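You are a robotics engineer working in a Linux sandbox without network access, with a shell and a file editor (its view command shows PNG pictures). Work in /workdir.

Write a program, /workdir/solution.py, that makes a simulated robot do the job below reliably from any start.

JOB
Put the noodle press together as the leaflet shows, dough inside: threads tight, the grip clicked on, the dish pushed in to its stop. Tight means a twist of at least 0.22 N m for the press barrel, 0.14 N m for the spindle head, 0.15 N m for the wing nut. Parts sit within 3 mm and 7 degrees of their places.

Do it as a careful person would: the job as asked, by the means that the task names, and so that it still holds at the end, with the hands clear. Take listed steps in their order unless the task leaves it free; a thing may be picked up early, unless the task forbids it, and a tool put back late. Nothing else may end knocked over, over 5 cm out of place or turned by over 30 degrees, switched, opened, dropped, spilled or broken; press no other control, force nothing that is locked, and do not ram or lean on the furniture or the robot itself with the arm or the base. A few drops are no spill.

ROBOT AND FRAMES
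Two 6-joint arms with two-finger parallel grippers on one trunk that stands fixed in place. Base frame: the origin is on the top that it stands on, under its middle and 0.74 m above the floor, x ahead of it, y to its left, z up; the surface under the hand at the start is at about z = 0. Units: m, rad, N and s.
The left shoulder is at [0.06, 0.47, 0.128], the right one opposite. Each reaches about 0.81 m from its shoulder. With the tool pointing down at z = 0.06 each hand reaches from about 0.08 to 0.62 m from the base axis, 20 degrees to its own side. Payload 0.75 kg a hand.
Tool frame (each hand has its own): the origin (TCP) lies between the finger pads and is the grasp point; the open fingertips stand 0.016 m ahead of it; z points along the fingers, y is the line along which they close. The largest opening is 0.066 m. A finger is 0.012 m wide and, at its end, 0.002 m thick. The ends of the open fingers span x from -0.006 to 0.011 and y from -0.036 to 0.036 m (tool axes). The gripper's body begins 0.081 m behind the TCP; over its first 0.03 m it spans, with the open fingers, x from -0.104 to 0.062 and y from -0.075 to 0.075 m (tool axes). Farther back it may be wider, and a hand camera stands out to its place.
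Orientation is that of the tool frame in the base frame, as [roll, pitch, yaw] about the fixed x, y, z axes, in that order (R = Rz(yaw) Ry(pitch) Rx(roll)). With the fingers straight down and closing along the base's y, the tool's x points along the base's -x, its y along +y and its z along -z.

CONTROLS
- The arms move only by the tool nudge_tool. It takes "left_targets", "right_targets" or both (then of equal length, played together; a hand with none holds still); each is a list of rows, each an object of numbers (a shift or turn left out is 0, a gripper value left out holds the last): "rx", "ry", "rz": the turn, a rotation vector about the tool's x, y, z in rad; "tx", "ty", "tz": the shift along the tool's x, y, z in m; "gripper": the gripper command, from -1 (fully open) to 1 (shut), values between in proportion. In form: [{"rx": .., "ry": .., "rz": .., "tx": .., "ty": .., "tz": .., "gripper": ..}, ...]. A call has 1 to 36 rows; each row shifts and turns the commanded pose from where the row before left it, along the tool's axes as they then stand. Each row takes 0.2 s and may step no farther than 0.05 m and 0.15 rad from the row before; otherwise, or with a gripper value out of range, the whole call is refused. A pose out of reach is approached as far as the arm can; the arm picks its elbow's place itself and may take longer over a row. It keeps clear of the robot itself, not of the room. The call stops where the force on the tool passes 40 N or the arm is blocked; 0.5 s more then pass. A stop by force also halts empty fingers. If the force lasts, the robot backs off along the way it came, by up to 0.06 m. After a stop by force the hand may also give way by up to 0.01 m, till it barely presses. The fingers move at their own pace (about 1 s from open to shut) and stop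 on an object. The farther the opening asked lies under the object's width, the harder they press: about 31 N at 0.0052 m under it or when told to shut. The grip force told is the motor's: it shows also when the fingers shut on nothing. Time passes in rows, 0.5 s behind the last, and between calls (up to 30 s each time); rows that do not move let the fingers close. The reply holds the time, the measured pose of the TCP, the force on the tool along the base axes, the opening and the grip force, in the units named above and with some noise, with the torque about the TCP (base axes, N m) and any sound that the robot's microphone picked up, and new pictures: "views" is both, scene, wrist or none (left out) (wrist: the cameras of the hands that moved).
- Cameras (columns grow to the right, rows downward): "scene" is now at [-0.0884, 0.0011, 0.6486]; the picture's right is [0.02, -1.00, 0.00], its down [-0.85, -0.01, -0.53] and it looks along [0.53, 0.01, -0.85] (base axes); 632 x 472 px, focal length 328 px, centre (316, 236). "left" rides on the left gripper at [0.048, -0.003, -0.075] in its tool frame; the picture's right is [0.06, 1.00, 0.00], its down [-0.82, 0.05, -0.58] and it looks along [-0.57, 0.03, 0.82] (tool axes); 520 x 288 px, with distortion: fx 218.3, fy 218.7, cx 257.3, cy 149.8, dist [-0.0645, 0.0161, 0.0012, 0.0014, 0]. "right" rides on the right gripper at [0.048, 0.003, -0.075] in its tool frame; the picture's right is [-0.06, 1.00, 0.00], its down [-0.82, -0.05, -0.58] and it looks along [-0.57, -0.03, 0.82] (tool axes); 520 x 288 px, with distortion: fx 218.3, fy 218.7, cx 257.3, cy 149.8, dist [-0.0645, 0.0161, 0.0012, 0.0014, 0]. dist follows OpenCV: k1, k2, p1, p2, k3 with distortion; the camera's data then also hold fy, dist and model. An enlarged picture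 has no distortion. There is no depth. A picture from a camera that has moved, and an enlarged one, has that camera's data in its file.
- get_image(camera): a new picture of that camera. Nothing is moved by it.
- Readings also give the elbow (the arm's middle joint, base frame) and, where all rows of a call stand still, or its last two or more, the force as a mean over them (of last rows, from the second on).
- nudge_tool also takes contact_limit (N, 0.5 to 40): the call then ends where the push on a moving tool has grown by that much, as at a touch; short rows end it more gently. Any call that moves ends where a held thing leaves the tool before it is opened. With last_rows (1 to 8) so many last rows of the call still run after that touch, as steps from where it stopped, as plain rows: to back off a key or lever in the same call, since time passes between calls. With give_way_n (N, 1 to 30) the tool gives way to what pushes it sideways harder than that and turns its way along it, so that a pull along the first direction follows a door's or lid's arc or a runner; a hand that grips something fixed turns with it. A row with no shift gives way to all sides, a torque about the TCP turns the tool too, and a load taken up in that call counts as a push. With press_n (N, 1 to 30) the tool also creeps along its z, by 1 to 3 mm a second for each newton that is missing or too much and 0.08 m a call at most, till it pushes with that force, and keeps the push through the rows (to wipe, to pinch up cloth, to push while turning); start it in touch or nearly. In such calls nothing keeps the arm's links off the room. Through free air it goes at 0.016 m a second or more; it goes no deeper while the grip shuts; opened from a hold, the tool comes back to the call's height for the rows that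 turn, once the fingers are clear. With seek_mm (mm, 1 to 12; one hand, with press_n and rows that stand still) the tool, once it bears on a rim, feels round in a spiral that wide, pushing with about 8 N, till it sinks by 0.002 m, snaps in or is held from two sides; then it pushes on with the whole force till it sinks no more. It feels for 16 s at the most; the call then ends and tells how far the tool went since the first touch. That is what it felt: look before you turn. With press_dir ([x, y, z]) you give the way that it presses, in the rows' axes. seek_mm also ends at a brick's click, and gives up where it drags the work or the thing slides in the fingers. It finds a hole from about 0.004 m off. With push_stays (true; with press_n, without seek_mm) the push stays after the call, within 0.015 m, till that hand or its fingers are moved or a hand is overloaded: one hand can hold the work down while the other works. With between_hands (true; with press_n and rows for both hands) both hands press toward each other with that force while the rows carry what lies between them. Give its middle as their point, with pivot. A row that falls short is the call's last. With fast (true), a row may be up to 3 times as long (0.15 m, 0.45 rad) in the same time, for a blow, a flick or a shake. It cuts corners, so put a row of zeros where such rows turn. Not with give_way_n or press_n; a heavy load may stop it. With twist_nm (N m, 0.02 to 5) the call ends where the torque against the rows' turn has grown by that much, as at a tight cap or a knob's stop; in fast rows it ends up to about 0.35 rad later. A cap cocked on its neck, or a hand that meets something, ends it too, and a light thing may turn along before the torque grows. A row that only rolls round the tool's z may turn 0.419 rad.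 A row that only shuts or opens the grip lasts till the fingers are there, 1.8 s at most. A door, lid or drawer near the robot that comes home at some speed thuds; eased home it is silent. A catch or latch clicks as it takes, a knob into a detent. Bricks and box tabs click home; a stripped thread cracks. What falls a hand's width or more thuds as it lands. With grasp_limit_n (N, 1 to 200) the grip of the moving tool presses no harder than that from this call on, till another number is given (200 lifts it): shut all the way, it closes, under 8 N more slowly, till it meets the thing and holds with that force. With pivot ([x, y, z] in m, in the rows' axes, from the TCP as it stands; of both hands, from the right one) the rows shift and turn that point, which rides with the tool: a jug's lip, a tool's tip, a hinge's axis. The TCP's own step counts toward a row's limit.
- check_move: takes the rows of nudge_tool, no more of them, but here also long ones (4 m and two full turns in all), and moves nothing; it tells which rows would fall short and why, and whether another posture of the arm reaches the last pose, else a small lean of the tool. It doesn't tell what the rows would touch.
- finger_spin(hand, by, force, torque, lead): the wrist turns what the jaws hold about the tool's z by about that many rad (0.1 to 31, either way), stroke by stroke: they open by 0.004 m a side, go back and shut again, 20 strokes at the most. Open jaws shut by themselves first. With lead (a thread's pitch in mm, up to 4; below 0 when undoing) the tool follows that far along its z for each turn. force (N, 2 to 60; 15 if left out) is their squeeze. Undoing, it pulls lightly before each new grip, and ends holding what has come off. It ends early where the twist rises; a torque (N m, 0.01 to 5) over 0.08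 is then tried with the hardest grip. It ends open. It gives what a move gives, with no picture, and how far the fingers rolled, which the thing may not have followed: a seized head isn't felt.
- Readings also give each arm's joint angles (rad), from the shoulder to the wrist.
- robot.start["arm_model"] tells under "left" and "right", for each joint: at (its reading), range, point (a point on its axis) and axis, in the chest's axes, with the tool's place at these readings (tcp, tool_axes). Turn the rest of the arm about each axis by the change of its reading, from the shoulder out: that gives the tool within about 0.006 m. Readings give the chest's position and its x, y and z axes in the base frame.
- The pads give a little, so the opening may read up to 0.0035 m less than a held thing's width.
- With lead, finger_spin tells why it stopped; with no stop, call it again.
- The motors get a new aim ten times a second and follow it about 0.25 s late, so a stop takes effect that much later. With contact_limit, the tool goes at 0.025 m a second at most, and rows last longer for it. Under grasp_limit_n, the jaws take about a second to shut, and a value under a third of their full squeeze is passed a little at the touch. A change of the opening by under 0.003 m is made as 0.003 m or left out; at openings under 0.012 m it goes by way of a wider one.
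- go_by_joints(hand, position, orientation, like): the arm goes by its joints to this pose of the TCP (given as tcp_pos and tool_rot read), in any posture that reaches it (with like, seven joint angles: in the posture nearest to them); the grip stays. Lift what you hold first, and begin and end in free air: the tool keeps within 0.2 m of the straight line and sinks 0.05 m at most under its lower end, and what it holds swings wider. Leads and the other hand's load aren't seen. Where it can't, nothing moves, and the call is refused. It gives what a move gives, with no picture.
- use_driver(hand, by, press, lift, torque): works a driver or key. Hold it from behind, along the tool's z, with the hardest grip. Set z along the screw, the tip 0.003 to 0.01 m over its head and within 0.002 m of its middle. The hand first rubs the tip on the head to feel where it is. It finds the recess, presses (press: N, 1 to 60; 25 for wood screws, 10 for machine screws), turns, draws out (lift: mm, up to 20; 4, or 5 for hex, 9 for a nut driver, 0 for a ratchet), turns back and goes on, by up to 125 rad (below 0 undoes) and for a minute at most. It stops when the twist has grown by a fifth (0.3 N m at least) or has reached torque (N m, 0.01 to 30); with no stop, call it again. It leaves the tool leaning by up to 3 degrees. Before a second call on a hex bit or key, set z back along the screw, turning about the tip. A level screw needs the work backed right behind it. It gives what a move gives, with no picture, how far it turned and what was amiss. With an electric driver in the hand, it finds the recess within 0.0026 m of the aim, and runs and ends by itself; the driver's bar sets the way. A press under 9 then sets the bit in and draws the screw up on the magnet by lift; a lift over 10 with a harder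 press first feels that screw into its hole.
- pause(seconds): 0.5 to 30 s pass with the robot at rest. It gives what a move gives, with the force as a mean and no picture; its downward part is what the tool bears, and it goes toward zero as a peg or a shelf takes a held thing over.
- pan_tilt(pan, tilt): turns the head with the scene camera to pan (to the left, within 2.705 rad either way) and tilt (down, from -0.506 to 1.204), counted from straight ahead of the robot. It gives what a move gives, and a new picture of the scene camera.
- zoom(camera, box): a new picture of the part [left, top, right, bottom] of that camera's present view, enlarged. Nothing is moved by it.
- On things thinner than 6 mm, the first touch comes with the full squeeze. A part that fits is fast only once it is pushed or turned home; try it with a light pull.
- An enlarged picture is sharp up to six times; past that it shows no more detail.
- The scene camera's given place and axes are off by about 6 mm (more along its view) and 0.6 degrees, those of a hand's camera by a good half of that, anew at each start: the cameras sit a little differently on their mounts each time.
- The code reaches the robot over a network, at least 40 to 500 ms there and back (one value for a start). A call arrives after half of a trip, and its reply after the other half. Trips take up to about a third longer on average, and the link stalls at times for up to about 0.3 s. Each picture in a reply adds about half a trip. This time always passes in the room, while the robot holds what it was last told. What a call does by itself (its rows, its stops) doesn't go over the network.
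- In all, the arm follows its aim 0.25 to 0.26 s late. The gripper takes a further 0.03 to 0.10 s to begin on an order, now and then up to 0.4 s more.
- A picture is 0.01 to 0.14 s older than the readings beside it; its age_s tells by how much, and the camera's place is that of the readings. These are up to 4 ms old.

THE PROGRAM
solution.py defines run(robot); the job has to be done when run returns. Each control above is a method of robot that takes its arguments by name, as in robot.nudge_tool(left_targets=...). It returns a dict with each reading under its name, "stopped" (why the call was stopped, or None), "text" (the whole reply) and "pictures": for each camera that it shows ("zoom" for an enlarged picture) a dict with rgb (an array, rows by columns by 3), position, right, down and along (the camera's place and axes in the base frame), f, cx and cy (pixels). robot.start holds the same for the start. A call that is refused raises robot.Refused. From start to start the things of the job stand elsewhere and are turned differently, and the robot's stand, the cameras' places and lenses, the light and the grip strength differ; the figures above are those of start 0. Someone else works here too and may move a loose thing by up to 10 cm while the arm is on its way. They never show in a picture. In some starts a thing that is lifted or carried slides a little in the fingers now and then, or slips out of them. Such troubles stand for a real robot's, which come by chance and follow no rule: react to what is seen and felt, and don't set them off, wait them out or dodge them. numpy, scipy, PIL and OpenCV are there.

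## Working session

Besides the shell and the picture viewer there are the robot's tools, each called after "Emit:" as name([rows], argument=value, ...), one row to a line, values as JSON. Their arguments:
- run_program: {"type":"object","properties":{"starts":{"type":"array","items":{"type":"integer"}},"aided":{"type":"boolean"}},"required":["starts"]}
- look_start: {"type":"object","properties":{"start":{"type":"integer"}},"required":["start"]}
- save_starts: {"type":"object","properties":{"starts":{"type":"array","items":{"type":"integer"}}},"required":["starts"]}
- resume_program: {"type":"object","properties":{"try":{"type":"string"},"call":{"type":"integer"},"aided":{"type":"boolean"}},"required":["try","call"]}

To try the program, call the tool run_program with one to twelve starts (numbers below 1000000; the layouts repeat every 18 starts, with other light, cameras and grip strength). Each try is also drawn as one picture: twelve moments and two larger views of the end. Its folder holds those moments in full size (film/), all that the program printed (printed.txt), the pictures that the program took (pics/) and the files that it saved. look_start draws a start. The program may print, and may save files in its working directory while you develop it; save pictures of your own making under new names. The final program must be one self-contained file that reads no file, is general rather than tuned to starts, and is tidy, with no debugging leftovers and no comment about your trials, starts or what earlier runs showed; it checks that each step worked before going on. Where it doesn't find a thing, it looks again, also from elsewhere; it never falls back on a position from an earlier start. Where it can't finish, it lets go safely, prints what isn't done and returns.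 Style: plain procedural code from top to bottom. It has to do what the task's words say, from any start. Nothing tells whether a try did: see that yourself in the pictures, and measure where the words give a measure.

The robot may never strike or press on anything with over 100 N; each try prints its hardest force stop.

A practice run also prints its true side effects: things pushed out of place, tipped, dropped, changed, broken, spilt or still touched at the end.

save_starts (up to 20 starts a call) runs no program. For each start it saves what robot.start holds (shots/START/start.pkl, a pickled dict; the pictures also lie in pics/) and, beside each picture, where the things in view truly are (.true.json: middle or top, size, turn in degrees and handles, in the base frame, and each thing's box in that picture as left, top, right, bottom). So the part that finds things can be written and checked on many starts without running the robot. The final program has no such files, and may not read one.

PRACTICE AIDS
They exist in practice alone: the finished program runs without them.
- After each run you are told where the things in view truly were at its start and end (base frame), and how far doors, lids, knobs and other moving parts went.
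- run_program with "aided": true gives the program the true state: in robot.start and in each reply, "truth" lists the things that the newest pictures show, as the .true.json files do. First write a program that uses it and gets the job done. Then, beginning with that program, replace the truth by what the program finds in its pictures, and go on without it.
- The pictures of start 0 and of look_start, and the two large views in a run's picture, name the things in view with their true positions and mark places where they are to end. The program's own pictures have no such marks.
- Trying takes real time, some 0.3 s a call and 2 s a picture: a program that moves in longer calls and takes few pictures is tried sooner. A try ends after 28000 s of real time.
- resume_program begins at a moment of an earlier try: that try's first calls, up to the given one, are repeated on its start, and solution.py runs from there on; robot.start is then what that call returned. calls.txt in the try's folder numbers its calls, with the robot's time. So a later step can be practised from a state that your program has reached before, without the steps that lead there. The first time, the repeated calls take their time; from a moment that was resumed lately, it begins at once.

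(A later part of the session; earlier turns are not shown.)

```bash
cd /workdir; cat src/e_belief.py src/g_move.py
```

```text
# ---------------------------------------------------------------- what the robot believes
# One Kalman filter holds the errors of the three cameras and two arms, and the poses of all things.
# An arm's errors: joint offsets (6), base shift (3), a slack that changes with posture (6), camera mount (6).

SLOTS = {"scene": slice(0, 6), "left": slice(6, 27), "right": slice(27, 48),
         **{name: slice(48 + 6 * k, 54 + 6 * k) for k, name in enumerate(SHAPES)}}
SIZE = 48 + 6 * len(SHAPES)
errors, cov = np.zeros(SIZE), np.zeros((SIZE, SIZE))
link, arms, lenses, things = {}, {"left": {}, "right": {}}, {}, {}


class Setback(Exception):
    """A step did not go as planned; the robot looks again and starts it anew."""


def spread(shifts, turns):
    return np.r_[np.broadcast_to(shifts, 3) * MM, np.broadcast_to(turns, 3) * DEG]


def tool_of(reply, hand):
    return pose(Rotation.from_euler("xyz", reply[hand + "_tool_rot"]).as_matrix(), reply[hand + "_tcp_pos"])


def note_posture(hand, tool):
    """Takes note of an arm's posture; what was known of its slack fades as it moves."""
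    joints = backward(hand, tool)
    joints = arms[hand]["joints"] if joints is None else joints
    change = np.linalg.norm(joints - arms[hand]["joints"])
    arms[hand]["joints"] = joints
    if change > 0.002:
        keep, slack = np.exp(-0.02 - change), np.arange(SIZE)[SLOTS[hand]][9:15]
        errors[slack] *= keep
        cov[slack] *= keep
        cov[:, slack] *= keep
        cov[slack, slack] += (1 - keep ** 2) * spread(0.9, 0.25) ** 2


def call(control, **arguments):
    """Uses a control of the robot and takes note of the readings."""
    try:
        reply = getattr(link["robot"], control)(**arguments)
    except link["robot"].Refused as refusal:
        raise Setback(f"{control} was refused: {refusal}") from None
    for hand in SIDE:
        if hand + "_tcp_pos" in reply:
            note_posture(hand, tool_of(reply, hand))
            arms[hand]["width"] = reply[hand + "_width"]
    return reply


def begin(robot):
    link.update(robot=robot, reserved=np.zeros((0, 2)), fence=np.full(3, 0.62), turned=0.0, clicked=False, variety=0.05)
    for camera, picture in robot.start["pictures"].items():
        view = make_view(picture)
        lenses[camera] = {key: view[key] for key in ("pose", "f", "centre", "size")}
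    for hand in SIDE:
        tool = tool_of(robot.start, hand)
        arms[hand].update(joints=backward(hand, tool), aim=backward(hand, tool), width=robot.start[hand + "_width"],
                          mount=inverse(tool) @ lenses[hand]["pose"])
    arm = np.r_[np.array([1, 0.5, 0.6, 2.8, 2.8, 2.8]) * DEG, np.array([9, 6, 3]) * MM,
                spread(0.9, 0.25), spread([2.5, 2, 4], 0.4)]
    cov[:48, :48] = np.diag(np.r_[spread([5, 5, 8], 0.6), arm, arm] ** 2)


def twist_slopes(frame):
    """Turns a twist in the frame's axes into one about the base's origin."""
    axes = frame[:3, :3]
    return np.block([[axes, np.cross(frame[:3, 3], axes.T).T], [np.zeros((3, 3)), axes]])


def frame_of(name):
    """The true pose of a tool or a thing, and the twist that each error adds to it."""
    if name in SIDE:
        own, slopes = errors[SLOTS[name]], np.zeros((6, SIZE))
        links = [shift(*own[6:9]) @ frame for frame in links_of(name, arms[name]["joints"] + own[:6])]
        tool = links[6] @ nudged(own[9:15])
        axes = [np.r_[np.cross(frame[:3, 3], frame[:3, 2]), frame[:3, 2]] for frame in links[:6]]
        slopes[:, SLOTS[name]] = np.c_[np.transpose(axes), np.eye(6, 3), twist_slopes(tool), np.zeros((6, 6))]
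        return tool, slopes
    parent, slopes = frame_of(things[name]["on"]) if things[name]["on"] else (np.eye(4), np.zeros((6, SIZE)))
    frame = parent @ things[name]["local"]
    slopes[:, SLOTS[name]] = twist_slopes(pose(parent, carry(frame, SHAPES[name]["middle"])))
    return frame, slopes


def pose_of(name):
    if name in SIDE:
        return frame_of(name)[0]
    on, local = things[name]["on"], things[name]["local"]
    return pose_of(on) @ local if on else local.copy()


def camera_of(camera):
    if camera in SIDE:
        tool, slopes = frame_of(camera)
        frame = tool @ arms[camera]["mount"]
    else:
        frame, slopes = lenses[camera]["pose"], np.zeros((6, SIZE))
    mount = slice(SLOTS[camera].stop - 6, SLOTS[camera].stop)
    frame = frame @ nudged(errors[mount])
    slopes[:, mount] = twist_slopes(frame)
    return frame, slopes


def believe(name, frame, on, shifts, turns):
    """Takes the thing to be at this pose, riding on a hand, another thing or None, within mm and degrees."""
    things[name] = {"on": on, "local": inverse(pose_of(on)) @ frame if on else frame}
    cov[SLOTS[name]], cov[:, SLOTS[name]] = 0, 0
    doubt(name, shifts, turns)


def doubt(name, shifts, turns):
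    cov[SLOTS[name], SLOTS[name]] += np.diag(spread(shifts, turns) ** 2)


def supposing(poses, question, *arguments):
    """The answer to the question if the things had these poses; a pose of None takes the thing away."""
    present = dict(things)
    for name, frame in poses.items():
        things[name] = {"on": None, "local": frame}
        if frame is None:
            del things[name]
    try:
        return question(*arguments)
    finally:
        things.clear()
        things.update(present)


def body_of(name):
    (frame, slopes), shape, on = frame_of(name), SHAPES[name], things[name]["on"]
    if name == "dough" and on in SIDE:
        x, y = things[name]["local"][1, :2]
        frame, shape = frame @ about_z(np.arctan2(-x, y)), squashed_dough(round(arms[on]["width"] / MM, 1))
    return {"name": name, "model": shape, "pose": frame, "slopes": slopes}


def fingers_of(hand):
    tool, slopes = frame_of(hand)
    return [{"name": "finger", "model": FINGERS[side], "pose": tool @ shift(y=side * arms[hand]["width"] / 2),
             "slopes": slopes} for side in FINGERS]


def carrier_of(name):
    """The hand that carries the thing, or None."""
    on = things[name]["on"]
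    return carrier_of(on) if on in things else on


def snapshot(camera, points=None):
    """A picture enlarged to the points, or of the whole view."""
    lens = {**lenses[camera], "pose": camera_of(camera)[0]}
    middle, share = lens["size"] / 2, 1.0
    if points is not None:
        pixels = project(lens, points).clip(0, lens["size"])
        middle = (pixels.min(0) + pixels.max(0)) / 2
        share = np.clip(((np.ptp(pixels, axis=0) + 12) / lens["size"]).max(), 1 / 3.2 if camera in SIDE else 1 / 6, 1)
    half = lens["size"] * share / 2
    middle = middle.clip(half, lens["size"] - half)
    window = [int(round(value)) for value in (*(middle - half), *(middle + half))]
    view = make_view(call("zoom", camera=camera, box=window)["pictures"]["zoom"])
    lenses[camera]["pose"] = view["pose"]
    return {**view, "camera": camera, "pose": camera_of(camera)[0]}


def limbs_of(hand):
    """Rough bodies for a hand and its forearm."""
    forearm = links_of(hand, arms[hand]["joints"])[3] @ (DOWN if hand == "right" else np.eye(4))
    return [{"name": "limb", "model": HAND_SHAPE, "pose": pose_of(hand)},
            {"name": "limb", "model": FOREARM_SHAPE, "pose": forearm}, *fingers_of(hand)]


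def occluders(view):
    robot = fingers_of(view["camera"]) if view["camera"] in SIDE else limbs_of("left") + limbs_of("right")
    return [body_of(name) for name in things] + robot


def expectation(view, bodies):
    """How the bodies' twists before the camera follow the errors, and the covariance of those twists."""
    eye, own = camera_of(view["camera"])
    slopes, noise = [], np.zeros((6 * len(bodies),) * 2)
    for k, body in enumerate(bodies):
        middle, radius = middle_of(body), body["model"]["radius"]
        slopes.append(twist_slopes(shift(*-middle)) @ (body["slopes"] - own))
        ray = middle - eye[:3, 3]
        blur = (0.3 if body["name"] == "finger" else 0.12) * MM + 0.2 * np.linalg.norm(ray) / view["f"]
        noise[6 * k:6 * k + 3, 6 * k:6 * k + 3] = blur ** 2 * (np.eye(3) + np.outer(ray, ray) / (1.5 * radius) ** 2)
        noise[6 * k + 3:6 * k + 6, 6 * k + 3:6 * k + 6] = (blur / radius) ** 2 * np.eye(3)
    slopes = np.vstack(slopes)
    return slopes, slopes @ cov @ slopes.T + noise


def learn(slopes, prior, twists, posterior):
    """Carries the result of a fit over into the filter."""
    gain = np.linalg.solve(prior, slopes @ cov).T
    change = gain @ twists
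    cov[:] -= gain @ (prior - posterior) @ gain.T
    cov[:] = (cov + cov.T) / 2
    errors[:48] += change[:48]
    for name, thing in things.items():
        thing["local"] = displaced([{"model": SHAPES[name], "pose": thing["local"]}], change[SLOTS[name]])[0]["pose"]


def observe(view, bodies):
    """Fits the bodies to the picture and learns from those that it shows; returns their agreements by name."""
    view["pose"] = camera_of(view["camera"])[0]
    others = occluders(view)
    bodies = [body for body in bodies if len(outline(view, body, [other for other in others
                                                                   if other["name"] != body["name"]], 8.0)[0]) > 7]
    if not bodies:
        return {}
    others = [other for other in others if all(other["name"] != body["name"] for body in bodies)]
    slopes, prior = expectation(view, bodies)
    results = []
    for _, guess in guesses(view, bodies, prior, others)[:3]:
        twists, posterior = fit(view, bodies, prior, guess, others)
        moved = displaced(bodies, twists)
        shares, lengths = np.transpose([agreement(view, body, [*moved, *others]) for body in moved])
        merit = shares @ lengths / max(lengths.sum(), 1) - 0.001 * twists @ np.linalg.solve(prior, twists)
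        results.append((merit, shares, twists, posterior))
        if merit > 0.72:
            break
    _, shares, twists, posterior = max(results, key=lambda result: result[0])
    shown = shares > 0.45
    if not shown.any():
        return {}
    if not shown.all():
        bodies, rows = [body for body, good in zip(bodies, shown) if good], np.repeat(shown, 6)
        slopes, prior = slopes[rows], prior[np.ix_(rows, rows)]
        twists, posterior = fit(view, bodies, prior, twists[rows], others, (5, 3))
    learn(slopes, prior, twists, posterior)
    return {body["name"]: share for body, share in zip(bodies, shares[shown])}


def look(camera, points=None):
    """Takes a picture and learns from all that it shows; returns the agreements of the things seen."""
    view, seen = snapshot(camera, points), {}
    if camera in SIDE:
        observe(view, fingers_of(camera))
    for name in things:
        if things[name]["on"] is None:
            doubt(name, [0.1, 0.1, 0], [0, 0, 0.05])
    for carrier in (*SIDE, None):
        seen |= observe(view, [body_of(name) for name in things if carrier_of(name) == carrier and name != "leaflet"])
    return seen


def points_of(name, margin=0.0):
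    points = carry(pose_of(name), SHAPES[name]["points"])
    return points + margin * unit(points - points.mean(0))


# ---------------------------------------------------------------- moving the arms

OPEN = 65.9 * MM
PLAY = np.array([4.5, 28, 8.2, 3.5, 2, 4.5]) / 1000
SAFE_RANGE = np.array([[-2.9, 2.9], [-1.6, 1.15], [0.56, 2.85], [-2.9, 2.9], [0.25, 2.12], [-2.98, 2.98]])


def slack_of(joints):
    """How far the joints are from their safe limits, and the wrist from the waist's axis, in rad."""
    if joints is None:
        return -1.0
    outward = UPPER_ARM * np.sin(joints[1] + CRANKED) + FOREARM * np.sin(joints[1] + joints[2])
    return min((joints - SAFE_RANGE[:, 0]).min(), (SAFE_RANGE[:, 1] - joints).min(), 6 * (outward - 0.1))


def joints_for(hand, tool):
    """The joint readings at which the tool truly has this pose, or None."""
    own = errors[SLOTS[hand]]
    joints = backward(hand, shift(*-own[6:9]) @ tool @ inverse(nudged(own[9:15])))
    return None if joints is None else joints - own[:6]


def play_of(hand):
    """How far each joint may trail its aim; the shoulder's friction grows with the reach."""
    wrist = links_of(hand, arms[hand]["joints"])[4][:3, 3]
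    return PLAY * [1, np.linalg.norm((wrist - shoulder(hand))[:2]), 1, 1, 1, 1]


def row_of(change):
    return dict(zip(("tx", "ty", "tz", "rx", "ry", "rz"), map(float, np.r_[change[:3, 3], turn_of(change)])))


def leg(hand, start, end, pace=1.0):
    """Postures on the way from start to end, near enough to each other for one row each."""
    tools = [forward(hand, joints) for joints in np.linspace(start, end, 7)]
    far, angle = 6 * np.max([gap(a, b) for a, b in zip(tools, tools[1:])], 0)
    count = int(max(far / 0.038, angle / 0.125, np.abs(end - start).max() / 0.15) / pace) + 1
    return list(np.linspace(start, end, count + 1)[1:])


def drive(hand, postures, pace=1.0, touching=False):
    """Runs the joints through the postures, with the aim leading each joint by its play."""
    arm, play = arms[hand], play_of(hand)
    start = now = arm["joints"]
    lead, aims = (arm["aim"] - now).clip(-play, play), [arm["aim"]]
    for posture in postures:
        lead = np.where(np.abs(posture - now) > 0.0008, 0.9 * play * np.sign(posture - now), lead)
        if np.abs(now + lead - aims[-1]).max() > 0.002:
            aims += leg(hand, aims[-1], now + lead)
        aims += leg(hand, aims[-1], posture + lead, pace)
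        now = posture
    aims[-1:] = [aims[-1] + (aims[-2] - aims[-1]) * share for share in (0.45, 0.15, 0)]
    tools = [forward(hand, aim) for aim in aims]
    rows = [row_of(inverse(a) @ b) for a, b in zip(tools, tools[1:])]
    for first in range(0, len(rows), 36):
        reply = call("nudge_tool", **{hand + "_targets": rows[first:first + 36]})
        if reply["stopped"] or "out of reach" in reply["text"]:
            arm["aim"] = arm["joints"]
            if "left the tool" in str(reply["stopped"]):
                arm["held"] = np.inf
            raise Setback(reply["stopped"] or f"the {hand} arm fell short")
    arm["aim"] = aims[-1]
    if not touching:
        if gap(tools[-1], forward(hand, arm["joints"]))[0] > 0.04:
            raise Setback(f"the {hand} hand is held back")
        lag, moved = aims[-1] - arm["joints"], (arm["joints"] - start) * np.sign(lead) > 0.002
        lag = np.where(moved, (lag + play * np.sign(lead)) / 2, lag)
        arm["aim"] = arm["joints"] + lag.clip(-1.2 * play, 1.2 * play)


def line_between(start, goal):
    """Poses along the straight way to the goal."""
    far, angle = gap(start, goal)
    count = int(max(far / 0.01, angle / 0.08)) + 1
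    return [pose(start[:3, :3] @ turn(turn_of(inverse(start) @ goal) * k / count),
                 start[:3, 3] + (goal - start)[:3, 3] * k / count) for k in range(1, count + 1)]


def glide(hand, goal, pace=1.0, touching=False):
    """Moves the tool along a straight line."""
    postures = [joints_for(hand, tool) for tool in line_between(pose_of(hand), goal)]
    if min(map(slack_of, postures)) < -0.2:
        raise Setback(f"the {hand} arm does not reach")
    if carry(goal, np.vstack(HAND_SOLIDS) * MM)[:, 2].min() < 0:
        raise Setback(f"the {hand} hand would meet the table")
    drive(hand, postures, pace, touching)


def settle(hand, goal, within=0.8 * MM, tries=4):
    """Moves the tool to the goal and corrects what the soft joints leave over."""
    for _ in range(tries):
        off = np.linalg.norm((pose_of(hand) - goal)[:3, 3] * [1, 1, 0.6])
        if off < within and gap(pose_of(hand), goal)[1] < 20 * within:
            break
        glide(hand, goal)


def press_down(hand, force, seconds):
    """Creeps down, or back up, till the tool presses with this force."""
    way = [float(value) for value in -pose_of(hand)[2, :3]]
    reply = call("nudge_tool", **{hand + "_targets": [{}] * (5 * seconds)}, press_n=force, press_dir=way)
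    arms[hand]["aim"] = arms[hand]["joints"]
    return reply


def set_jaws(hand, width, force=200):
    order = float(np.clip(1 - 2 * width / OPEN, -1, 1))
    return call("nudge_tool", **{hand + "_targets": [{"gripper": order}]}, grasp_limit_n=force)


# ---------------------------------------------------------------- keeping clear

def surface(shape, spacing):
    """Points spread over the faces of a model."""
    points = []
    for hull in shape["hulls"]:
        for a, b, c in hull["points"][ConvexHull(hull["points"]).simplices]:
            shares = np.linspace(0, 1, int(np.linalg.norm([a - b, b - c, c - a], axis=1).max() / spacing * 2) + 2)
            points += [a + (b - a) * u + np.outer(shares[shares <= 1.001 - u], c - a) for u in shares]
    points = np.vstack(points)
    return points[np.unique(np.round(points / spacing), axis=0, return_index=True)[1]]


SURFACES = {name: surface(shape, np.clip(shape["radius"] / 14, 3 * MM, 12 * MM)) for name, shape in SHAPES.items()}
ARM_BASES = [lathe((100, 0), (100, 150), (40, 250)) + shoulder(hand) * [1, 1, 0] / MM for hand in SIDE]
TRUNK_SOLIDS = [lathe((48, 0), (48, 60)), lathe((30, 60), (30, 500)), *ARM_BASES]
TRUNK = surface(model([("black", solid) for solid in TRUNK_SOLIDS]), 15 * MM)


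def obstacles(without=()):
    """Points on everything that stands on the table."""
    clouds = [carry(pose_of(name), SURFACES[name]) for name in things if name not in without and not carrier_of(name)]
    return np.vstack([TRUNK, link.get("cloth", TRUNK[:0]), *clouds])


def bulk_of(solids):
    """Corners and face planes of convex solids given in mm."""
    planes = [np.unique(ConvexHull(points * MM).equations.round(5), axis=0) for points in solids]
    corners, most = np.vstack(solids) * MM, max(map(len, planes))
    return {"corners": corners, "low": corners.min(0) - 0.03, "high": corners.max(0) + 0.03,
            "planes": np.float32([np.resize(rows, (most, 4)) for rows in planes]).transpose(1, 0, 2).copy()}


def hand_solids(width):
    sections = [(-3, 8, 0, 2, 16), (-12, 15, 0, 15, -15), (-26, 27, 0, 29, -48), (-26, 27, 0, 29, -76)]
    fingers = [np.vstack([finger_section(*a, side), finger_section(*b, side)]) + [0, side * width / MM / 2, 0]
               for a, b in zip(sections, sections[1:]) for side in (1, -1)]
    return HAND_SOLIDS + fingers


@functools.cache
def hand_bulk(width):
    return bulk_of(hand_solids(width))


def present_bulk(hand):
    """The hand as it is, with a box round what it holds."""
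    solids = hand_solids(arms[hand]["width"])
    for name in things:
        if carrier_of(name) == hand:
            limits = np.c_[SHAPES[name]["points"].min(0), SHAPES[name]["points"].max(0)]
            solids.append(carry(inverse(pose_of(hand)) @ pose_of(name), box(*limits.ravel())) / MM)
    return bulk_of(solids)


def room(tool, bulk, cloud):
    """The distance from the bulk at this pose to the nearest of the points, up to 30 mm."""
    local = np.float32(inverse(tool)[:3, :3] @ cloud.T + inverse(tool)[:3, 3:])
    local = local[:, ((local > bulk["low"][:, None]) & (local < bulk["high"][:, None])).all(0)]
    sides = bulk["planes"] @ np.vstack([local, np.ones_like(local[:1])])
    return float(sides.max(0).min(initial=0.03))


def arm_room(hand, joints, bulk, cloud):
    """The distance from the arm to the table, to what stands beyond its edges and to the points."""
    own = errors[SLOTS[hand]]
    links = [shift(*own[6:9]) @ frame for frame in links_of(hand, joints + own[:6])]
    local = carry(inverse(links[3]), cloud[cloud[:, 2] > 0.05])
    local[:, 2] = np.maximum(np.abs(local[:, 2] - SIDE[hand] * FOREARM / 2) - FOREARM / 2, 0)
    corners, bend = carry(links[6], bulk["corners"]), carry(links[1], UPPER_BEND)
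    return min(room(links[6], bulk, cloud), np.linalg.norm(local, axis=1).min() - 0.04, corners[:, 2].min(),
               (link["fence"] - corners @ OUTWARD).min(), (link["fence"] - bend @ OUTWARD).min() - 0.06)


def travel(hand, goal):
    """Takes the tool through free air to the goal, by a way round where the straight one is blocked."""
    for other in SIDE:
        if other != hand:
            park(other)
    move_freely(hand, goal)


def free_way(start, end, clear):
    """Postures from start to end with clear legs between them, grown at random from both ends; or None."""
    if clear(start, end):
        return [start, end]
    trees = [[start]], [[end]]
    for attempt in range(500):
        own, other = trees[attempt % 2], trees[1 - attempt % 2]
        way = own[RANDOM.integers(min(len(own), 1 + attempt // 30))]
        step = way[-1] + RANDOM.uniform(0.1, 0.5) * RANDOM.standard_normal(6) * [0.4, 0.7, 0.7, 0.5, 0.7, 0.7]
        if clear(way[-1], step):
            own.append(way + [step])
            for partner in sorted(other, key=lambda branch: np.linalg.norm(branch[-1] - step))[:2]:
                if clear(step, partner[-1]):
                    return (own[-1] + partner[::-1])[::-1 if attempt % 2 else 1]
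    return None


def move_freely(hand, goal):
    """Moves to the goal with as wide a berth round all things as can be had."""
    start, end = arms[hand]["joints"], joints_for(hand, goal)
    if slack_of(end) < -0.1:
        raise Setback(f"the {hand} arm does not reach")
    bulk, cloud = present_bulk(hand), obstacles()
    ends = [(joints, arm_room(hand, joints, bulk, cloud) - 2 * MM) for joints in (start, end)]
    least = min(slack_of(start), slack_of(end), 0) - 0.01
    if ends[1][1] < -4 * MM:
        raise Setback(f"there is no room for the {hand} hand")

    def blocked(joints):
        needed = min(margin, *(free + 0.04 * np.linalg.norm(joints - near) for near, free in ends))
        return slack_of(joints) < least or arm_room(hand, joints, bulk, cloud) < needed

    def clear(a, b):
        shares = RANDOM.permutation(np.linspace(0, 1, int(np.abs(b - a).max() / 0.03) + 2))
        return not any(blocked(a + (b - a) * share) for share in (1, *shares))

    for margin in (25 * MM, 14 * MM, 7 * MM):
        way = free_way(start, end, clear)
        if way:
            drive(hand, way[1:])
            return
    raise Setback(f"no free way for the {hand} arm")


def park(hand):
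    goal = pose(DOWN, [0.25, 0.5 * SIDE[hand], 0.28])
    if gap(pose_of(hand), goal)[0] > 0.03:
        move_freely(hand, goal)
```

```bash
cd /workdir; cat src/h_hold.py src/j_run.py
```

```text
# ---------------------------------------------------------------- choosing a grasp

PINCH = np.array([1.0, 0, 9]) * MM
# Where each thing is pinched (mm), its width there (mm) and the squeeze (N).
# The crank can be held by its pin as well, the nut by its hub, and the stand by the barrel's collar.
HOLDS = {"stand": ((0, 0, 54.8), 49, 200), "die": ((0, 0, 9.5), 48.2, 200), "barrel": ((0, 0, 48), 50.2, 200),
         "dough": ((0, 0, 32), 36.5, 2), "head": ((0, 0, 15), 57.8, 200), "crank": ((2, 0, 9.5), 22.6, 200),
         "nut": ((0, 0, 14.5), 39.8, 200), "grip": ((0, 0, 19), 21.5, 200), "dish": ((30, 34.3, 13), 2.8, 200),
         "pin": ((57.2, 0, 25), 7.6, 200), "hub": ((0, 0, 12), 16.8, 200), "collar": ((0, 0, 58), 57.8, 200)}
TILTS = np.array([0, 15, 30, 40, 45, 50, 55, 70, 90, 110, 130, 135]) * DEG
TILTS = np.r_[TILTS, -TILTS[1:]]
BODY = bulk_of(HAND_SOLIDS)


def grasp_at(point, azimuth, tilt=0.0, bank=0.0):
    """The tool's pose in a thing's frame that pinches it at the point (mm); tilt 0 is from straight above."""
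    return shift(*np.array(point) * MM) @ about_z(azimuth) @ about_x(bank) @ about_y(tilt) @ DOWN @ shift(*-PINCH)


def grasps_of(hold, frame, tilts=TILTS):
    """Ways to hold a thing that has this pose, with the fingers about side by side and pointing more or less down."""
    upright, (point, width, force) = frame[2, 2] > 0.8, HOLDS[hold]
    if hold == "dish":
        ways = [(np.multiply(point, (end, side, 1)), azimuth, -12 * DEG * side * np.cos(azimuth))
                for end in (1, -1) for side in (1, -1) for azimuth in (0, np.pi)]
    elif hold == "crank":
        ways = [(point, azimuth, 0) for azimuth in (0, np.pi) if upright]
    elif hold == "nut":
        ways = [(point, azimuth, 0) for azimuth in (np.pi / 2, -np.pi / 2)]
    else:
        across = np.arctan2(frame[2, 1], frame[2, 0])
        turns = range(0, 360, 15) if abs(frame[2, 2]) > 0.8 else (0, 180, 14, 194, -14, 166, 26, 206, -26, 154)
        ways = [(point, across + turned * DEG, 0) for turned in turns]
    low = hold == "nut" and not upright and abs(frame[2, 0]) > 0.1
    grasps = [{"pose": grasp_at(point, azimuth, tilt, bank), "hold": hold, "azimuth": azimuth, "tilt": tilt,
               "low": low, "width": width * MM, "open": min(OPEN, (width + (9 if low else 20)) * MM), "force": force}
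              for point, azimuth, bank in ways for tilt in tilts if not low or 60 * DEG < abs(tilt) < 120 * DEG]
    return [grasp for grasp in grasps if (frame @ grasp["pose"])[2, 2] < -0.6]


def finger_points(grasp):
    """Corners along the fingers' lower ends, open and shut."""
    return np.vstack([finger_section(-3 - 0.29 * up, 8 + 0.23 * up, 0, 2 + 0.42 * up, 16 - up, side) * MM
                      + [0, side * width / 2, 0] for up in (0, 6, 14) for side in (1, -1)
                      for width in (grasp["open"], grasp["width"])])


def depth_of(tool, grasp):
    """How far the fingertips would lie below the table or a board."""
    points = carry(tool, finger_points(grasp))
    return (floor_under(points) - points[:, 2]).max()


def above_floor(frame, grasp):
    """The tool's pose for the grasp, raised so that the fingertips stay clear of what the thing lies on."""
    tool = frame @ grasp["pose"]
    return shift(z=max(0, depth_of(tool, grasp) + 1.2 * MM)) @ tool


def way_to(tool):
    """The tool's poses on its approach, which is short high up, where the arms' reach is scarce."""
    return [tool @ shift(z=-back) for back in ((0.07, 0.03, 0) if tool[2, 3] < 0.12 else (0.028, 0.014, 0))]


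def ease_of(hand, tools):
    """How far from its joints' limits the arm stays at the first and last of the poses."""
    return min(slack_of(joints_for(hand, tool)) for tool in (tools[0], tools[-1]))


def room_for(hand, name, tools, opening):
    """The clearance of the fingers and of the rest of the arm at these poses."""
    parts, everything, bulk = obstacles((name, "beige", "blue")), obstacles((name,)), hand_bulk(opening)
    return (min(room(tool, bulk, parts) for tool in tools),
            min(arm_room(hand, joints_for(hand, tool), BODY, everything) for tool in tools))


def picks(name, frame, grasps, hands, count=30):
    """Those of the grasps that one of the arms can reach with room to spare, best first."""
    options = []
    for grasp in grasps:
        for hand in hands:
            if ease_of(hand, way_to(frame @ grasp["pose"])) > 0:
                tool = above_floor(frame, grasp)
                ease, lifted = ease_of(hand, way_to(tool)), gap(tool, frame @ grasp["pose"])[0] / MM
                if ease > 0 and lifted < (14 if grasp["low"] else 6):
                    cost = (3 * max(0, 0.4 - ease) + 0.15 * lifted + 1 + tool[2, 2] + 2 * abs(tool[2, 1])
                            + RANDOM.uniform(0, link["variety"]))
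                    options.append({**grasp, "hand": hand, "tool": tool, "cost": cost + grasp.get("cost", 0)})
    found = []
    for option in sorted(options, key=lambda option: option["cost"]):
        fingers, body = room_for(option["hand"], name, way_to(option["tool"]), option["open"])
        if fingers > (1.5 * MM if option["tool"][2, 3] < 0.06 else -MM) and body > 5 * MM:
            option["cost"] += max(0, 1 - fingers / (12 * MM)) + max(0, 1 - body / (20 * MM))
            found.append(option)
            if len(found) == count:
                break
    return sorted(found, key=lambda option: option["cost"])


# ---------------------------------------------------------------- taking and setting down

def reattach(name, on, shifts, turns):
    believe(name, pose_of(name), on, shifts, turns)


def spot(name, camera, shifts, turns):
    """Looks for a thing where it should be, then more widely; returns its agreement, or 0 if it is not seen."""
    for scale in (1, 3):
        doubt(name, np.multiply(shifts, scale), np.multiply(turns, scale))
        seen = look(camera, points_of(name, 0.02))
        if name in seen:
            return seen[name]
    return 0


def approach(name, grasp):
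    """Brings the open hand close to a thing, looking at it twice on the way."""
    hand, least = grasp["hand"], 0.45 if name in ("stand", "barrel", "head") else 0.58
    set_jaws(hand, grasp["open"])
    travel(hand, way_to(above_floor(pose_of(name), grasp))[0])
    for stage in (0, 1):
        settle(hand, way_to(above_floor(pose_of(name), grasp))[stage], 4 * MM, 2)
        before = pose_of(name)
        if spot(name, hand, [1.5, 1.5, 0.2], [1, 1, 2]) < least or gap(before, pose_of(name))[0] > 0.012:
            link["missed"] = name
            raise Setback(f"the {name} is not where it was")


def pinch(name, grasp, width, force):
    """Shuts the fingers on the thing, which they move to their middle."""
    hand = grasp["hand"]
    for _ in range(3):
        set_jaws(hand, width, force)
        if arms[hand]["width"] < grasp["width"] + 1.5 * MM:
            break
    if not -4.5 * MM < arms[hand]["width"] - grasp["width"] < 3 * MM:
        withdraw(hand, 4 * MM * UP)
        raise Setback(f"the {name} is not between the fingers")
    arms[hand].update(held=min(arms[hand]["width"], grasp["width"]), picked=pose_of(hand))
    offset = (inverse(pose_of(hand)) @ pose_of(name) @ grasp["pose"])[1, 3]
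    believe(name, shift(*-offset * pose_of(hand)[:3, 1]) @ pose_of(name), hand, 1.0, 2.0)


def scoop(name, grasp):
    """Catches a nut that lies on a wing tip lightly by its tips, rolls it level and slides the fingers deeper."""
    hand = grasp["hand"]
    glide(hand, shift(z=-4 * MM) @ above_floor(pose_of(name), grasp), touching=True)
    pinch(name, grasp, grasp["width"] - 8 * MM, 4)
    frame = pose_of(name)
    level = frame @ about_z(wrap(np.arctan2(frame[2, 1], frame[2, 0]) - np.pi / 2, np.pi))
    glide(hand, tool_for(name, shift(z=MM) @ level), 0.5, touching=True)
    if holds(hand):
        deeper = shift(*-14 * MM * UP - 6 * MM * frame[:3, 2]) @ pose_of(hand)
        glide(hand, shift(z=max(0, depth_of(deeper, grasp) - 5 * MM)) @ deeper, 0.5, touching=True)
    pinch(name, grasp, grasp["width"] - 8 * MM, grasp["force"])
    doubt(name, [3, 0.3, 3], [3, 15, 3])


def take(name, grasp):
    approach(name, grasp)
    settle(grasp["hand"], shift(z=3 * MM * grasp["low"]) @ above_floor(pose_of(name), grasp), 1.2 * MM, 5)
    if grasp["low"]:
        scoop(name, grasp)
    else:
        pinch(name, grasp, 0, grasp["force"])


def tool_for(name, frame):
    """The pose of the carrying tool that puts the thing at this pose."""
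    return frame @ inverse(things[name]["local"])


def holds(hand):
    return arms[hand]["width"] > arms[hand]["held"] - 5 * MM


def check_hold(name):
    """Makes sure that the thing is still held, and looks where it sits in the fingers."""
    hand = carrier_of(name)
    if not holds(hand):
        raise Setback(f"the {name} has left the fingers")
    if not spot(name, hand, [1.5, 0.3, 1.5], [1, 3, 1]):
        raise Setback(f"the {name} has slid in the fingers")


def withdraw(hand, way, pace=1.0):
    """Shifts the tool by as much of this way as is free and within the arm's reach."""
    start, cloud, goal = pose_of(hand), obstacles(), None
    least = min(room(start, BODY, cloud) - MM, 6 * MM)
    for step in [shift(*way * share) @ start for share in np.linspace(0.1, 1, 10)]:
        if slack_of(joints_for(hand, step)) < -0.1 or room(step, BODY, cloud) < least:
            break
        goal = step
    if goal is not None:
        glide(hand, goal, pace)


def lift(name):
    withdraw(carrier_of(name), 0.035 * UP, 0.6)
    check_hold(name)


def let_go(name, on, shifts, turns, back=0.06):
    """Eases the push, opens the fingers and draws the hand back."""
    hand = carrier_of(name)
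    drive(hand, [arms[hand]["joints"]], touching=True)
    reattach(name, on, shifts, turns)
    set_jaws(hand, min(OPEN, arms[hand]["width"] + 18 * MM))
    withdraw(hand, -back * pose_of(hand)[:3, 2])


def set_down(name, frame):
    """Sets the held part down at this pose and looks whether it stays."""
    hand = carrier_of(name)
    travel(hand, tool_for(name, shift(z=0.03) @ frame))
    check_hold(name)
    settle(hand, tool_for(name, shift(z=6 * MM) @ frame), 2 * MM, 3)
    for depth in (1, 3):
        glide(hand, tool_for(name, shift(z=-depth * MM) @ frame), touching=True)
    let_go(name, None, [2, 2, 0], [1, 1, 4])
    upright = frame[2, 2] > 0.9
    frame = aligning(frame[:3, 2], UP) @ frame if upright else frame
    believe(name, resting(name, pose(frame, pose_of(name)[:3, 3])), None, 0.7, 1)
    if not spot(name, hand, [2, 2, 0.2], [1, 1, 4] if upright else [7, 7, 4]):
        link["missed"] = name
        raise Setback(f"the {name} did not stay where it was set down")


# ---------------------------------------------------------------- fetching a part

# The tilt in degrees at which a part lies on its side.
SIDEWAYS = {"barrel": 94, "dough": 90, "head": 90, "pin": 90, "nut": 90, "grip": 87}
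LEAN = (-56 * DEG, 46 * DEG)


def free_spots(name):
    """Level places on the table or a board with free room round them, as (x, y, z, room)."""
    spots = GRID[::10, ::10][cv2.erode(link["table"], np.ones((41, 41)))[::10, ::10] > 0]
    cloud = np.vstack([obstacles((name, "beige", "blue"))[::5, :2], link["reserved"]])
    rim = circle(1, 0)[::2] * (np.linalg.norm((SHAPES[name]["points"] - SHAPES[name]["middle"])[:, :2], axis=1).max()
                               + 10 * MM)
    found = []
    for x, y in spots[(spots[:, 0] > 0.1) & (np.abs(spots[:, 1]) < 0.5)]:
        heights = floor_under(np.vstack([rim, 0.5 * rim]) + [x, y, 0])
        free = np.linalg.norm(cloud - [x, y], axis=1).min() - np.linalg.norm(rim[0])
        if np.ptp(heights) < MM and free > 0.012:
            found.append((x, y, heights[0], free))
    return np.array(found).reshape(-1, 4)


def place_for(name, grasp, pitch, spots, good):
    """A pose at one of the spots, for which good holds, where the hand can set the thing down; or None."""
    hand, rest = grasp["hand"], about_y(pitch) @ about_z(-grasp["azimuth"])
    rest = shift(*-carry(rest, SHAPES[name]["middle"]) * [1, 1, 0]) @ rest
    rest = shift(z=-carry(rest, SHAPES[name]["points"])[:, 2].min()) @ rest
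    rests, tries = [about_z(heading) @ rest for heading in np.arange(12) * 30 * DEG], 0
    for x, y, z, _ in spots[np.linalg.norm(spots[:, :2] - shoulder(hand)[:2], axis=1) < 0.7]:
        frames = [shift(x, y, z) @ rest for rest in rests]
        ways = [way_to(frame @ grasp["pose"]) for frame in frames]
        eases = np.array([min(ease_of(hand, way), 0.5) + RANDOM.uniform(0, 0.02) for way in ways])
        for index in np.argsort(-eases)[:(eases > 0.12).sum()][:4]:
            fingers, body = room_for(hand, name, ways[index], grasp["open"])
            if fingers > 12 * MM and body > 7 * MM and good(frames[index]):
                return frames[index]
            tries += 1
        if tries > 60:
            break
    return None


def next_move(name, options, hands, ready):
    """One of the grasps, and a place that brings the part nearer to being ready for these hands."""
    frame, spots = pose_of(name), free_spots(name)
    far = np.min([np.linalg.norm(spots[:, :2] - shoulder(hand)[:2], axis=1) for hand in hands], 0)
    costs = (0.5 * np.linalg.norm(spots[:, :2] - frame[:2, 3], axis=1) - 5 * np.minimum(spots[:, 3], 0.07)
             + 2 * np.maximum(np.abs(far - 0.39) - 0.07, 0) + RANDOM.uniform(0, 0.03, len(spots)))
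    spots, far = spots[np.argsort(costs)], far[np.argsort(costs)]
    lying = SIDEWAYS.get(options[0]["hold"], 0) * DEG if options else 0

    def can_stand(place):
        tilts = TILTS[(TILTS > LEAN[0]) & (TILTS < LEAN[1])]
        return picks(name, place, grasps_of(options[0]["hold"], place, tilts), SIDE, 1)

    def anywhere(place):
        return True

    def cost_of(move):
        grasp, pitch = move
        return grasp["cost"] + abs(grasp["tilt"] + pitch) / 2 + abs(pitch) / 4 + 0.5 * (grasp["hand"] not in hands)

    aims = ({0, lying, -lying}, 0.57, ready), ({0}, 1, anywhere), ({lying, -lying}, 1, can_stand)
    for pitches, within, good in aims:
        moves = [(grasp, pitch) for grasp in options for pitch in pitches if LEAN[0] < grasp["tilt"] + pitch < LEAN[1]
                 and (name != "crank" or pitch == 0 or good is can_stand)]
        kinds = {(grasp["hand"], grasp["tilt"], pitch): (grasp, pitch) for grasp, pitch in moves[::-1]}
        for grasp, pitch in sorted(kinds.values(), key=cost_of):
            place = place_for(name, grasp, pitch, spots[far < within], good)
            if place is not None:
                return grasp, place
    raise Setback(f"no arm can move the {name} on")


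def shove(name):
    """Pushes a part that cannot be taken where it lies toward open ground, with the shut fingertips."""
    points, spots, options = points_of(name), free_spots(name), []
    middle = (points.min(0) + points.max(0)) / 2 * [1, 1, 0]
    spots = spots[np.min([np.linalg.norm(spots[:, :2] - shoulder(hand)[:2], axis=1) for hand in SIDE], 0) > 0.25]
    for heading in np.arange(0, 360, 15) * DEG:
        way = about_z(heading)[:3, 0]
        start, end = middle - (((middle - points) @ way).max() + 0.014) * way, middle + 0.03 * way
        track = np.linspace(start, end + 0.025 * way, 9)
        heights = floor_under(np.vstack([track + offset for offset in circle(8 * MM, 0)]))
        cost = np.linalg.norm(spots[:, :2] - end[:2], axis=1).min() + 5 * (heights.max() - points[:, 2].min())
        for hand in SIDE:
            for spin in np.arange(4) * np.pi / 2:
                tools = [shift(*place[:2], heights.max() + up) @ about_z(heading + spin) @ DOWN
                         for place, up in ((start, 0.08), (start, 0.02), (middle, 0.02), (end, 0.02))]
                if ease_of(hand, tools) > 0.05 and min(room_for(hand, name, tools, 0)) > 5 * MM:
                    options.append((cost + RANDOM.uniform(0, link["variety"] / 30), hand, tools))
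    if options and pose_of(name)[2, 3] < 0.045:
        _, hand, tools = min(options, key=lambda option: option[0])
        set_jaws(hand, 0)
        travel(hand, tools[0])
        look(hand)
        settle(hand, tools[1], 2 * MM, 3)
        glide(hand, tools[-1], 0.3, touching=True)
        withdraw(hand, 0.06 * UP)
        link["missed"] = name


def place_as_held(name, grasp, hands, ready):
    """A better place for a part that has turned in the fingers."""
    held = inverse(things[name]["local"])
    x, _, z = (about_z(-grasp["azimuth"]) @ held)[:3, 2]
    return next_move(name, [{**grasp, "pose": held, "tilt": np.arctan2(-x, -z)}], hands, ready)[1]


def move_on(name, hands, ready):
    """Moves a part to a better place, or shoves it if no arm can take it."""
    frame = pose_of(name)
    options = picks(name, frame, grasps_of(name, frame), SIDE, 200)
    if name == "crank" and not options:
        options = picks(name, frame, grasps_of("pin", frame), SIDE, 200)
    try:
        grasp, place = next_move(name, options, hands, ready)
    except Setback:
        shove(name)
        raise
    take(name, grasp)
    lift(name)
    if gap(inverse(things[name]["local"]), grasp["pose"])[1] > 6 * DEG:
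        place = place_as_held(name, grasp, hands, ready)
    set_down(name, place)


# ---------------------------------------------------------------- looking round and recovering

def locate(views, name):
    """Searches the views for a thing; if it is not found, what was believed of it stands."""
    riders = {other: things.pop(other) for other in SEATS if name == "stand" and things.get(other, {}).get("on")}
    before = pose_of(name) if name in things else None
    found = find(views, name)
    if not found and before is not None:
        believe(name, before, None, [2, 2, 0.5], 2)
    things.update(riders)
    return found


def search(name):
    """Looks for a thing with the hands' cameras, from several places."""
    for x, y, heading in ((0.2, 0.12, -10), (0.3, 0.3, -60), (0.3, 0.3, 40), (0.28, 0.2, -140), (0.3, 0.4, 150)):
        for hand, side in SIDE.items():
            travel(hand, shift(x, side * y, 0.23) @ about_z(side * heading * DEG) @ DOWN)
            look(hand)
            views = [snapshot(hand)]
            if "palette" not in lenses[hand]:
                lenses[hand]["palette"] = palette_of(views)
            if locate(views, name):
                withdraw(hand, 0.06 * unit((pose_of(name) - pose_of(hand))[:3, 3]) + 0.03 * pose_of(hand)[:3, 1])
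                if spot(name, hand, 2, 3) > 0.6:
                    return True
                del things[name]
    return False


def review_mounted(views, name):
    """Decides whether a doubtful part sits on its seat, sits askew where it was last seen, or is gone from there."""
    base, options = SEATS[name][0], []
    for frame, odds in ((pose_of(name), 0), (on_axis(name), 0.04)):
        believe(name, frame, base, 0.5, 1)
        if name == "nut" and odds:
            find_wings("scene")
        options.append((spot(name, "scene", [0.7, 0.7, 1.5], 2) + odds, pose_of(name)))
    score, frame = max(options, key=lambda option: option[0])
    believe(name, frame, base, 0.7, 1.5)
    if score < 0.55 and (locate(views, name) or score < 0.45 and search(name)):
        return
    believe(name, frame, base, 0.7, 1.5)
    if not mounted(name) and link["turned"] < np.pi:
        reattach(name, None, 1, 1)


def review():
    """Takes the arms out of the way and makes sure where all loose things are."""
    for hand in SIDE:
        park(hand)
    views, seen, missed = survey(), {}, link.pop("missed", None)
    for view in views:
        seen |= observe(view, [body_of(name) for name in things if name != "leaflet"])
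    if missed == "dough" and things["barrel"]["on"] == "stand" and dough_is_inside():
        missed = None
    on_press = missed in SEATS and missed in things and (things[missed]["on"] or pose_of(missed)[2, 3] > 0.045)
    for name in SHAPES:
        loose = name in things and name != "leaflet" and things[name]["on"] is None
        if name == missed and on_press:
            review_mounted(views, name)
        elif name not in things or loose and (name == missed or not (name in seen or spot(name, "scene", 1.5, 2))):
            if not locate(views, name) and name == missed and name != "stand":
                del things[name]
    for name in ("stand", *SEATS):
        if name not in things and not locate(views, name) and not search(name):
            raise Setback(f"the {name} is not to be seen")


def calibrate():
    """Looks at the table from several postures, which tells the filter each arm's errors."""
    for hand, side in SIDE.items():
        for x, y, z, heading, tilt in ((0.22, 0.2, 0.2, -20, 0), (0.25, 0.3, 0.2, -70, 15), (0.3, 0.15, 0.18, 30, -15),
                                       (0.22, 0.1, 0.16, 0, 0)):
            travel(hand, shift(x, side * y, z) @ about_z(side * heading * DEG) @ about_y(tilt * DEG) @ DOWN)
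            look(hand)


def put_away(name):
    """Lowers a held part near where it was taken till it touches, however it now sits in the fingers."""
    hand = carrier_of(name)
    picked, spots = arms[hand]["picked"], free_spots(name)
    height = -carry(pose(picked) @ things[name]["local"], SHAPES[name]["points"])[:, 2].min()
    costs = np.linalg.norm(spots[:, :2] - picked[:2, 3], axis=1) - 3 * np.minimum(spots[:, 3], 0.05)
    withdraw(hand, 0.04 * UP, 0.6)
    for x, y, z, _ in spots[np.argsort(costs)][:60]:
        for heading in np.array([0, 60, -60, 120, -120, 180]) * DEG:
            tool = shift(x, y, z + max(height, 0.017)) @ about_z(heading) @ pose(picked)
            tools = [shift(z=0.055) @ tool, tool]
            if ease_of(hand, tools) > 0.1 and min(room_for(hand, name, tools, OPEN)) > 7 * MM:
                travel(hand, tools[0])
                glide(hand, shift(z=5 * MM) @ tool, 0.5, touching=True)
                press_down(hand, 3, 2)
                return
    raise Setback(f"there is no free place for the {name}")


def over_its_seat(name):
    """Whether the part may have dropped into its place as it left the fingers."""
    return name != "dish" and things[SEATS[name][0]]["on"] not in SIDE and misfit_of(name)[0] < 12


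def free_hands():
    """Lets go of whatever is held, and draws the open hands back."""
    for hand in SIDE:
        for name in [name for name in things if things[name]["on"] == hand]:
            if name == "stand" or name == "dish" and dish_in_lane():
                let_go(name, None, 3, 3)
                believe(name, resting(name, pose_of(name)), None, [3, 3, 0.3], [0.1, 0.1, 3])
            elif name in THREADS and seated(name, 9):
                let_go(name, SEATS[name][0], 1, 2, 0.02)
            elif not holds(hand) and over_its_seat(name):
                believe(name, on_axis(name), SEATS[name][0], 1, 2)
                link["missed"] = name
            else:
                if holds(hand) or arms[hand]["width"] > 3 * MM:
                    put_away(name)
                    set_jaws(hand, OPEN)
                del things[name]
                link["missed"] = name
        if pose_of(hand)[2, 3] < 0.24:
            set_jaws(hand, min(OPEN, arms[hand]["width"] + 18 * MM))
            withdraw(hand, -0.05 * pose_of(hand)[:3, 2])


# ---------------------------------------------------------------- the job

def check_press():
    """A last look at the parts that show; a dish that has been shifted is pushed home again."""
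    put_dish()
    for name in ("barrel", "head", "crank", "nut", "grip"):
        if not seated(name):
            raise Setback(f"the {name} does not sit in its place")


STEPS = {"looking round": calibrate, "the die": lambda: put_on("die"), "the barrel": lambda: screw_on("barrel"),
         "the dough": put_dough, "the head": lambda: screw_on("head"), "the crank": put_crank,
         "the wing nut": lambda: screw_on("nut"), "the grip": put_grip, "the dish": put_dish,
         "the last look": check_press}


def carry_out(title, step):
    """Does a step, starting it anew after a setback and varying it if that recurs; tells whether it got done."""
    reasons = []
    while len(reasons) < 10:
        try:
            link["variety"] = 0.05 + 0.8 * (len(reasons) - len(set(reasons)))
            if reasons:
                free_hands()
            review()
            if step is not calibrate:
                place_stand()
            step()
            return True
        except (Setback, ValueError) as reason:
            print(f"{title}: {reason}")
            reasons.append(str(reason))
    return False


def run(robot):
    begin(robot)
    lenses["scene"]["pose"] = make_view(call("pan_tilt", pan=0.0, tilt=1.05)["pictures"]["scene"])["pose"]
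    left = list(STEPS)
    while left and carry_out(left[0], STEPS[left[0]]):
        left.pop(0)
    try:
        free_hands()
        for hand in SIDE:
            park(hand)
    except Setback as reason:
        print(f"clearing the hands: {reason}")
    print("Not done: " + ", ".join(left) if left else "The noodle press is put together.")
```

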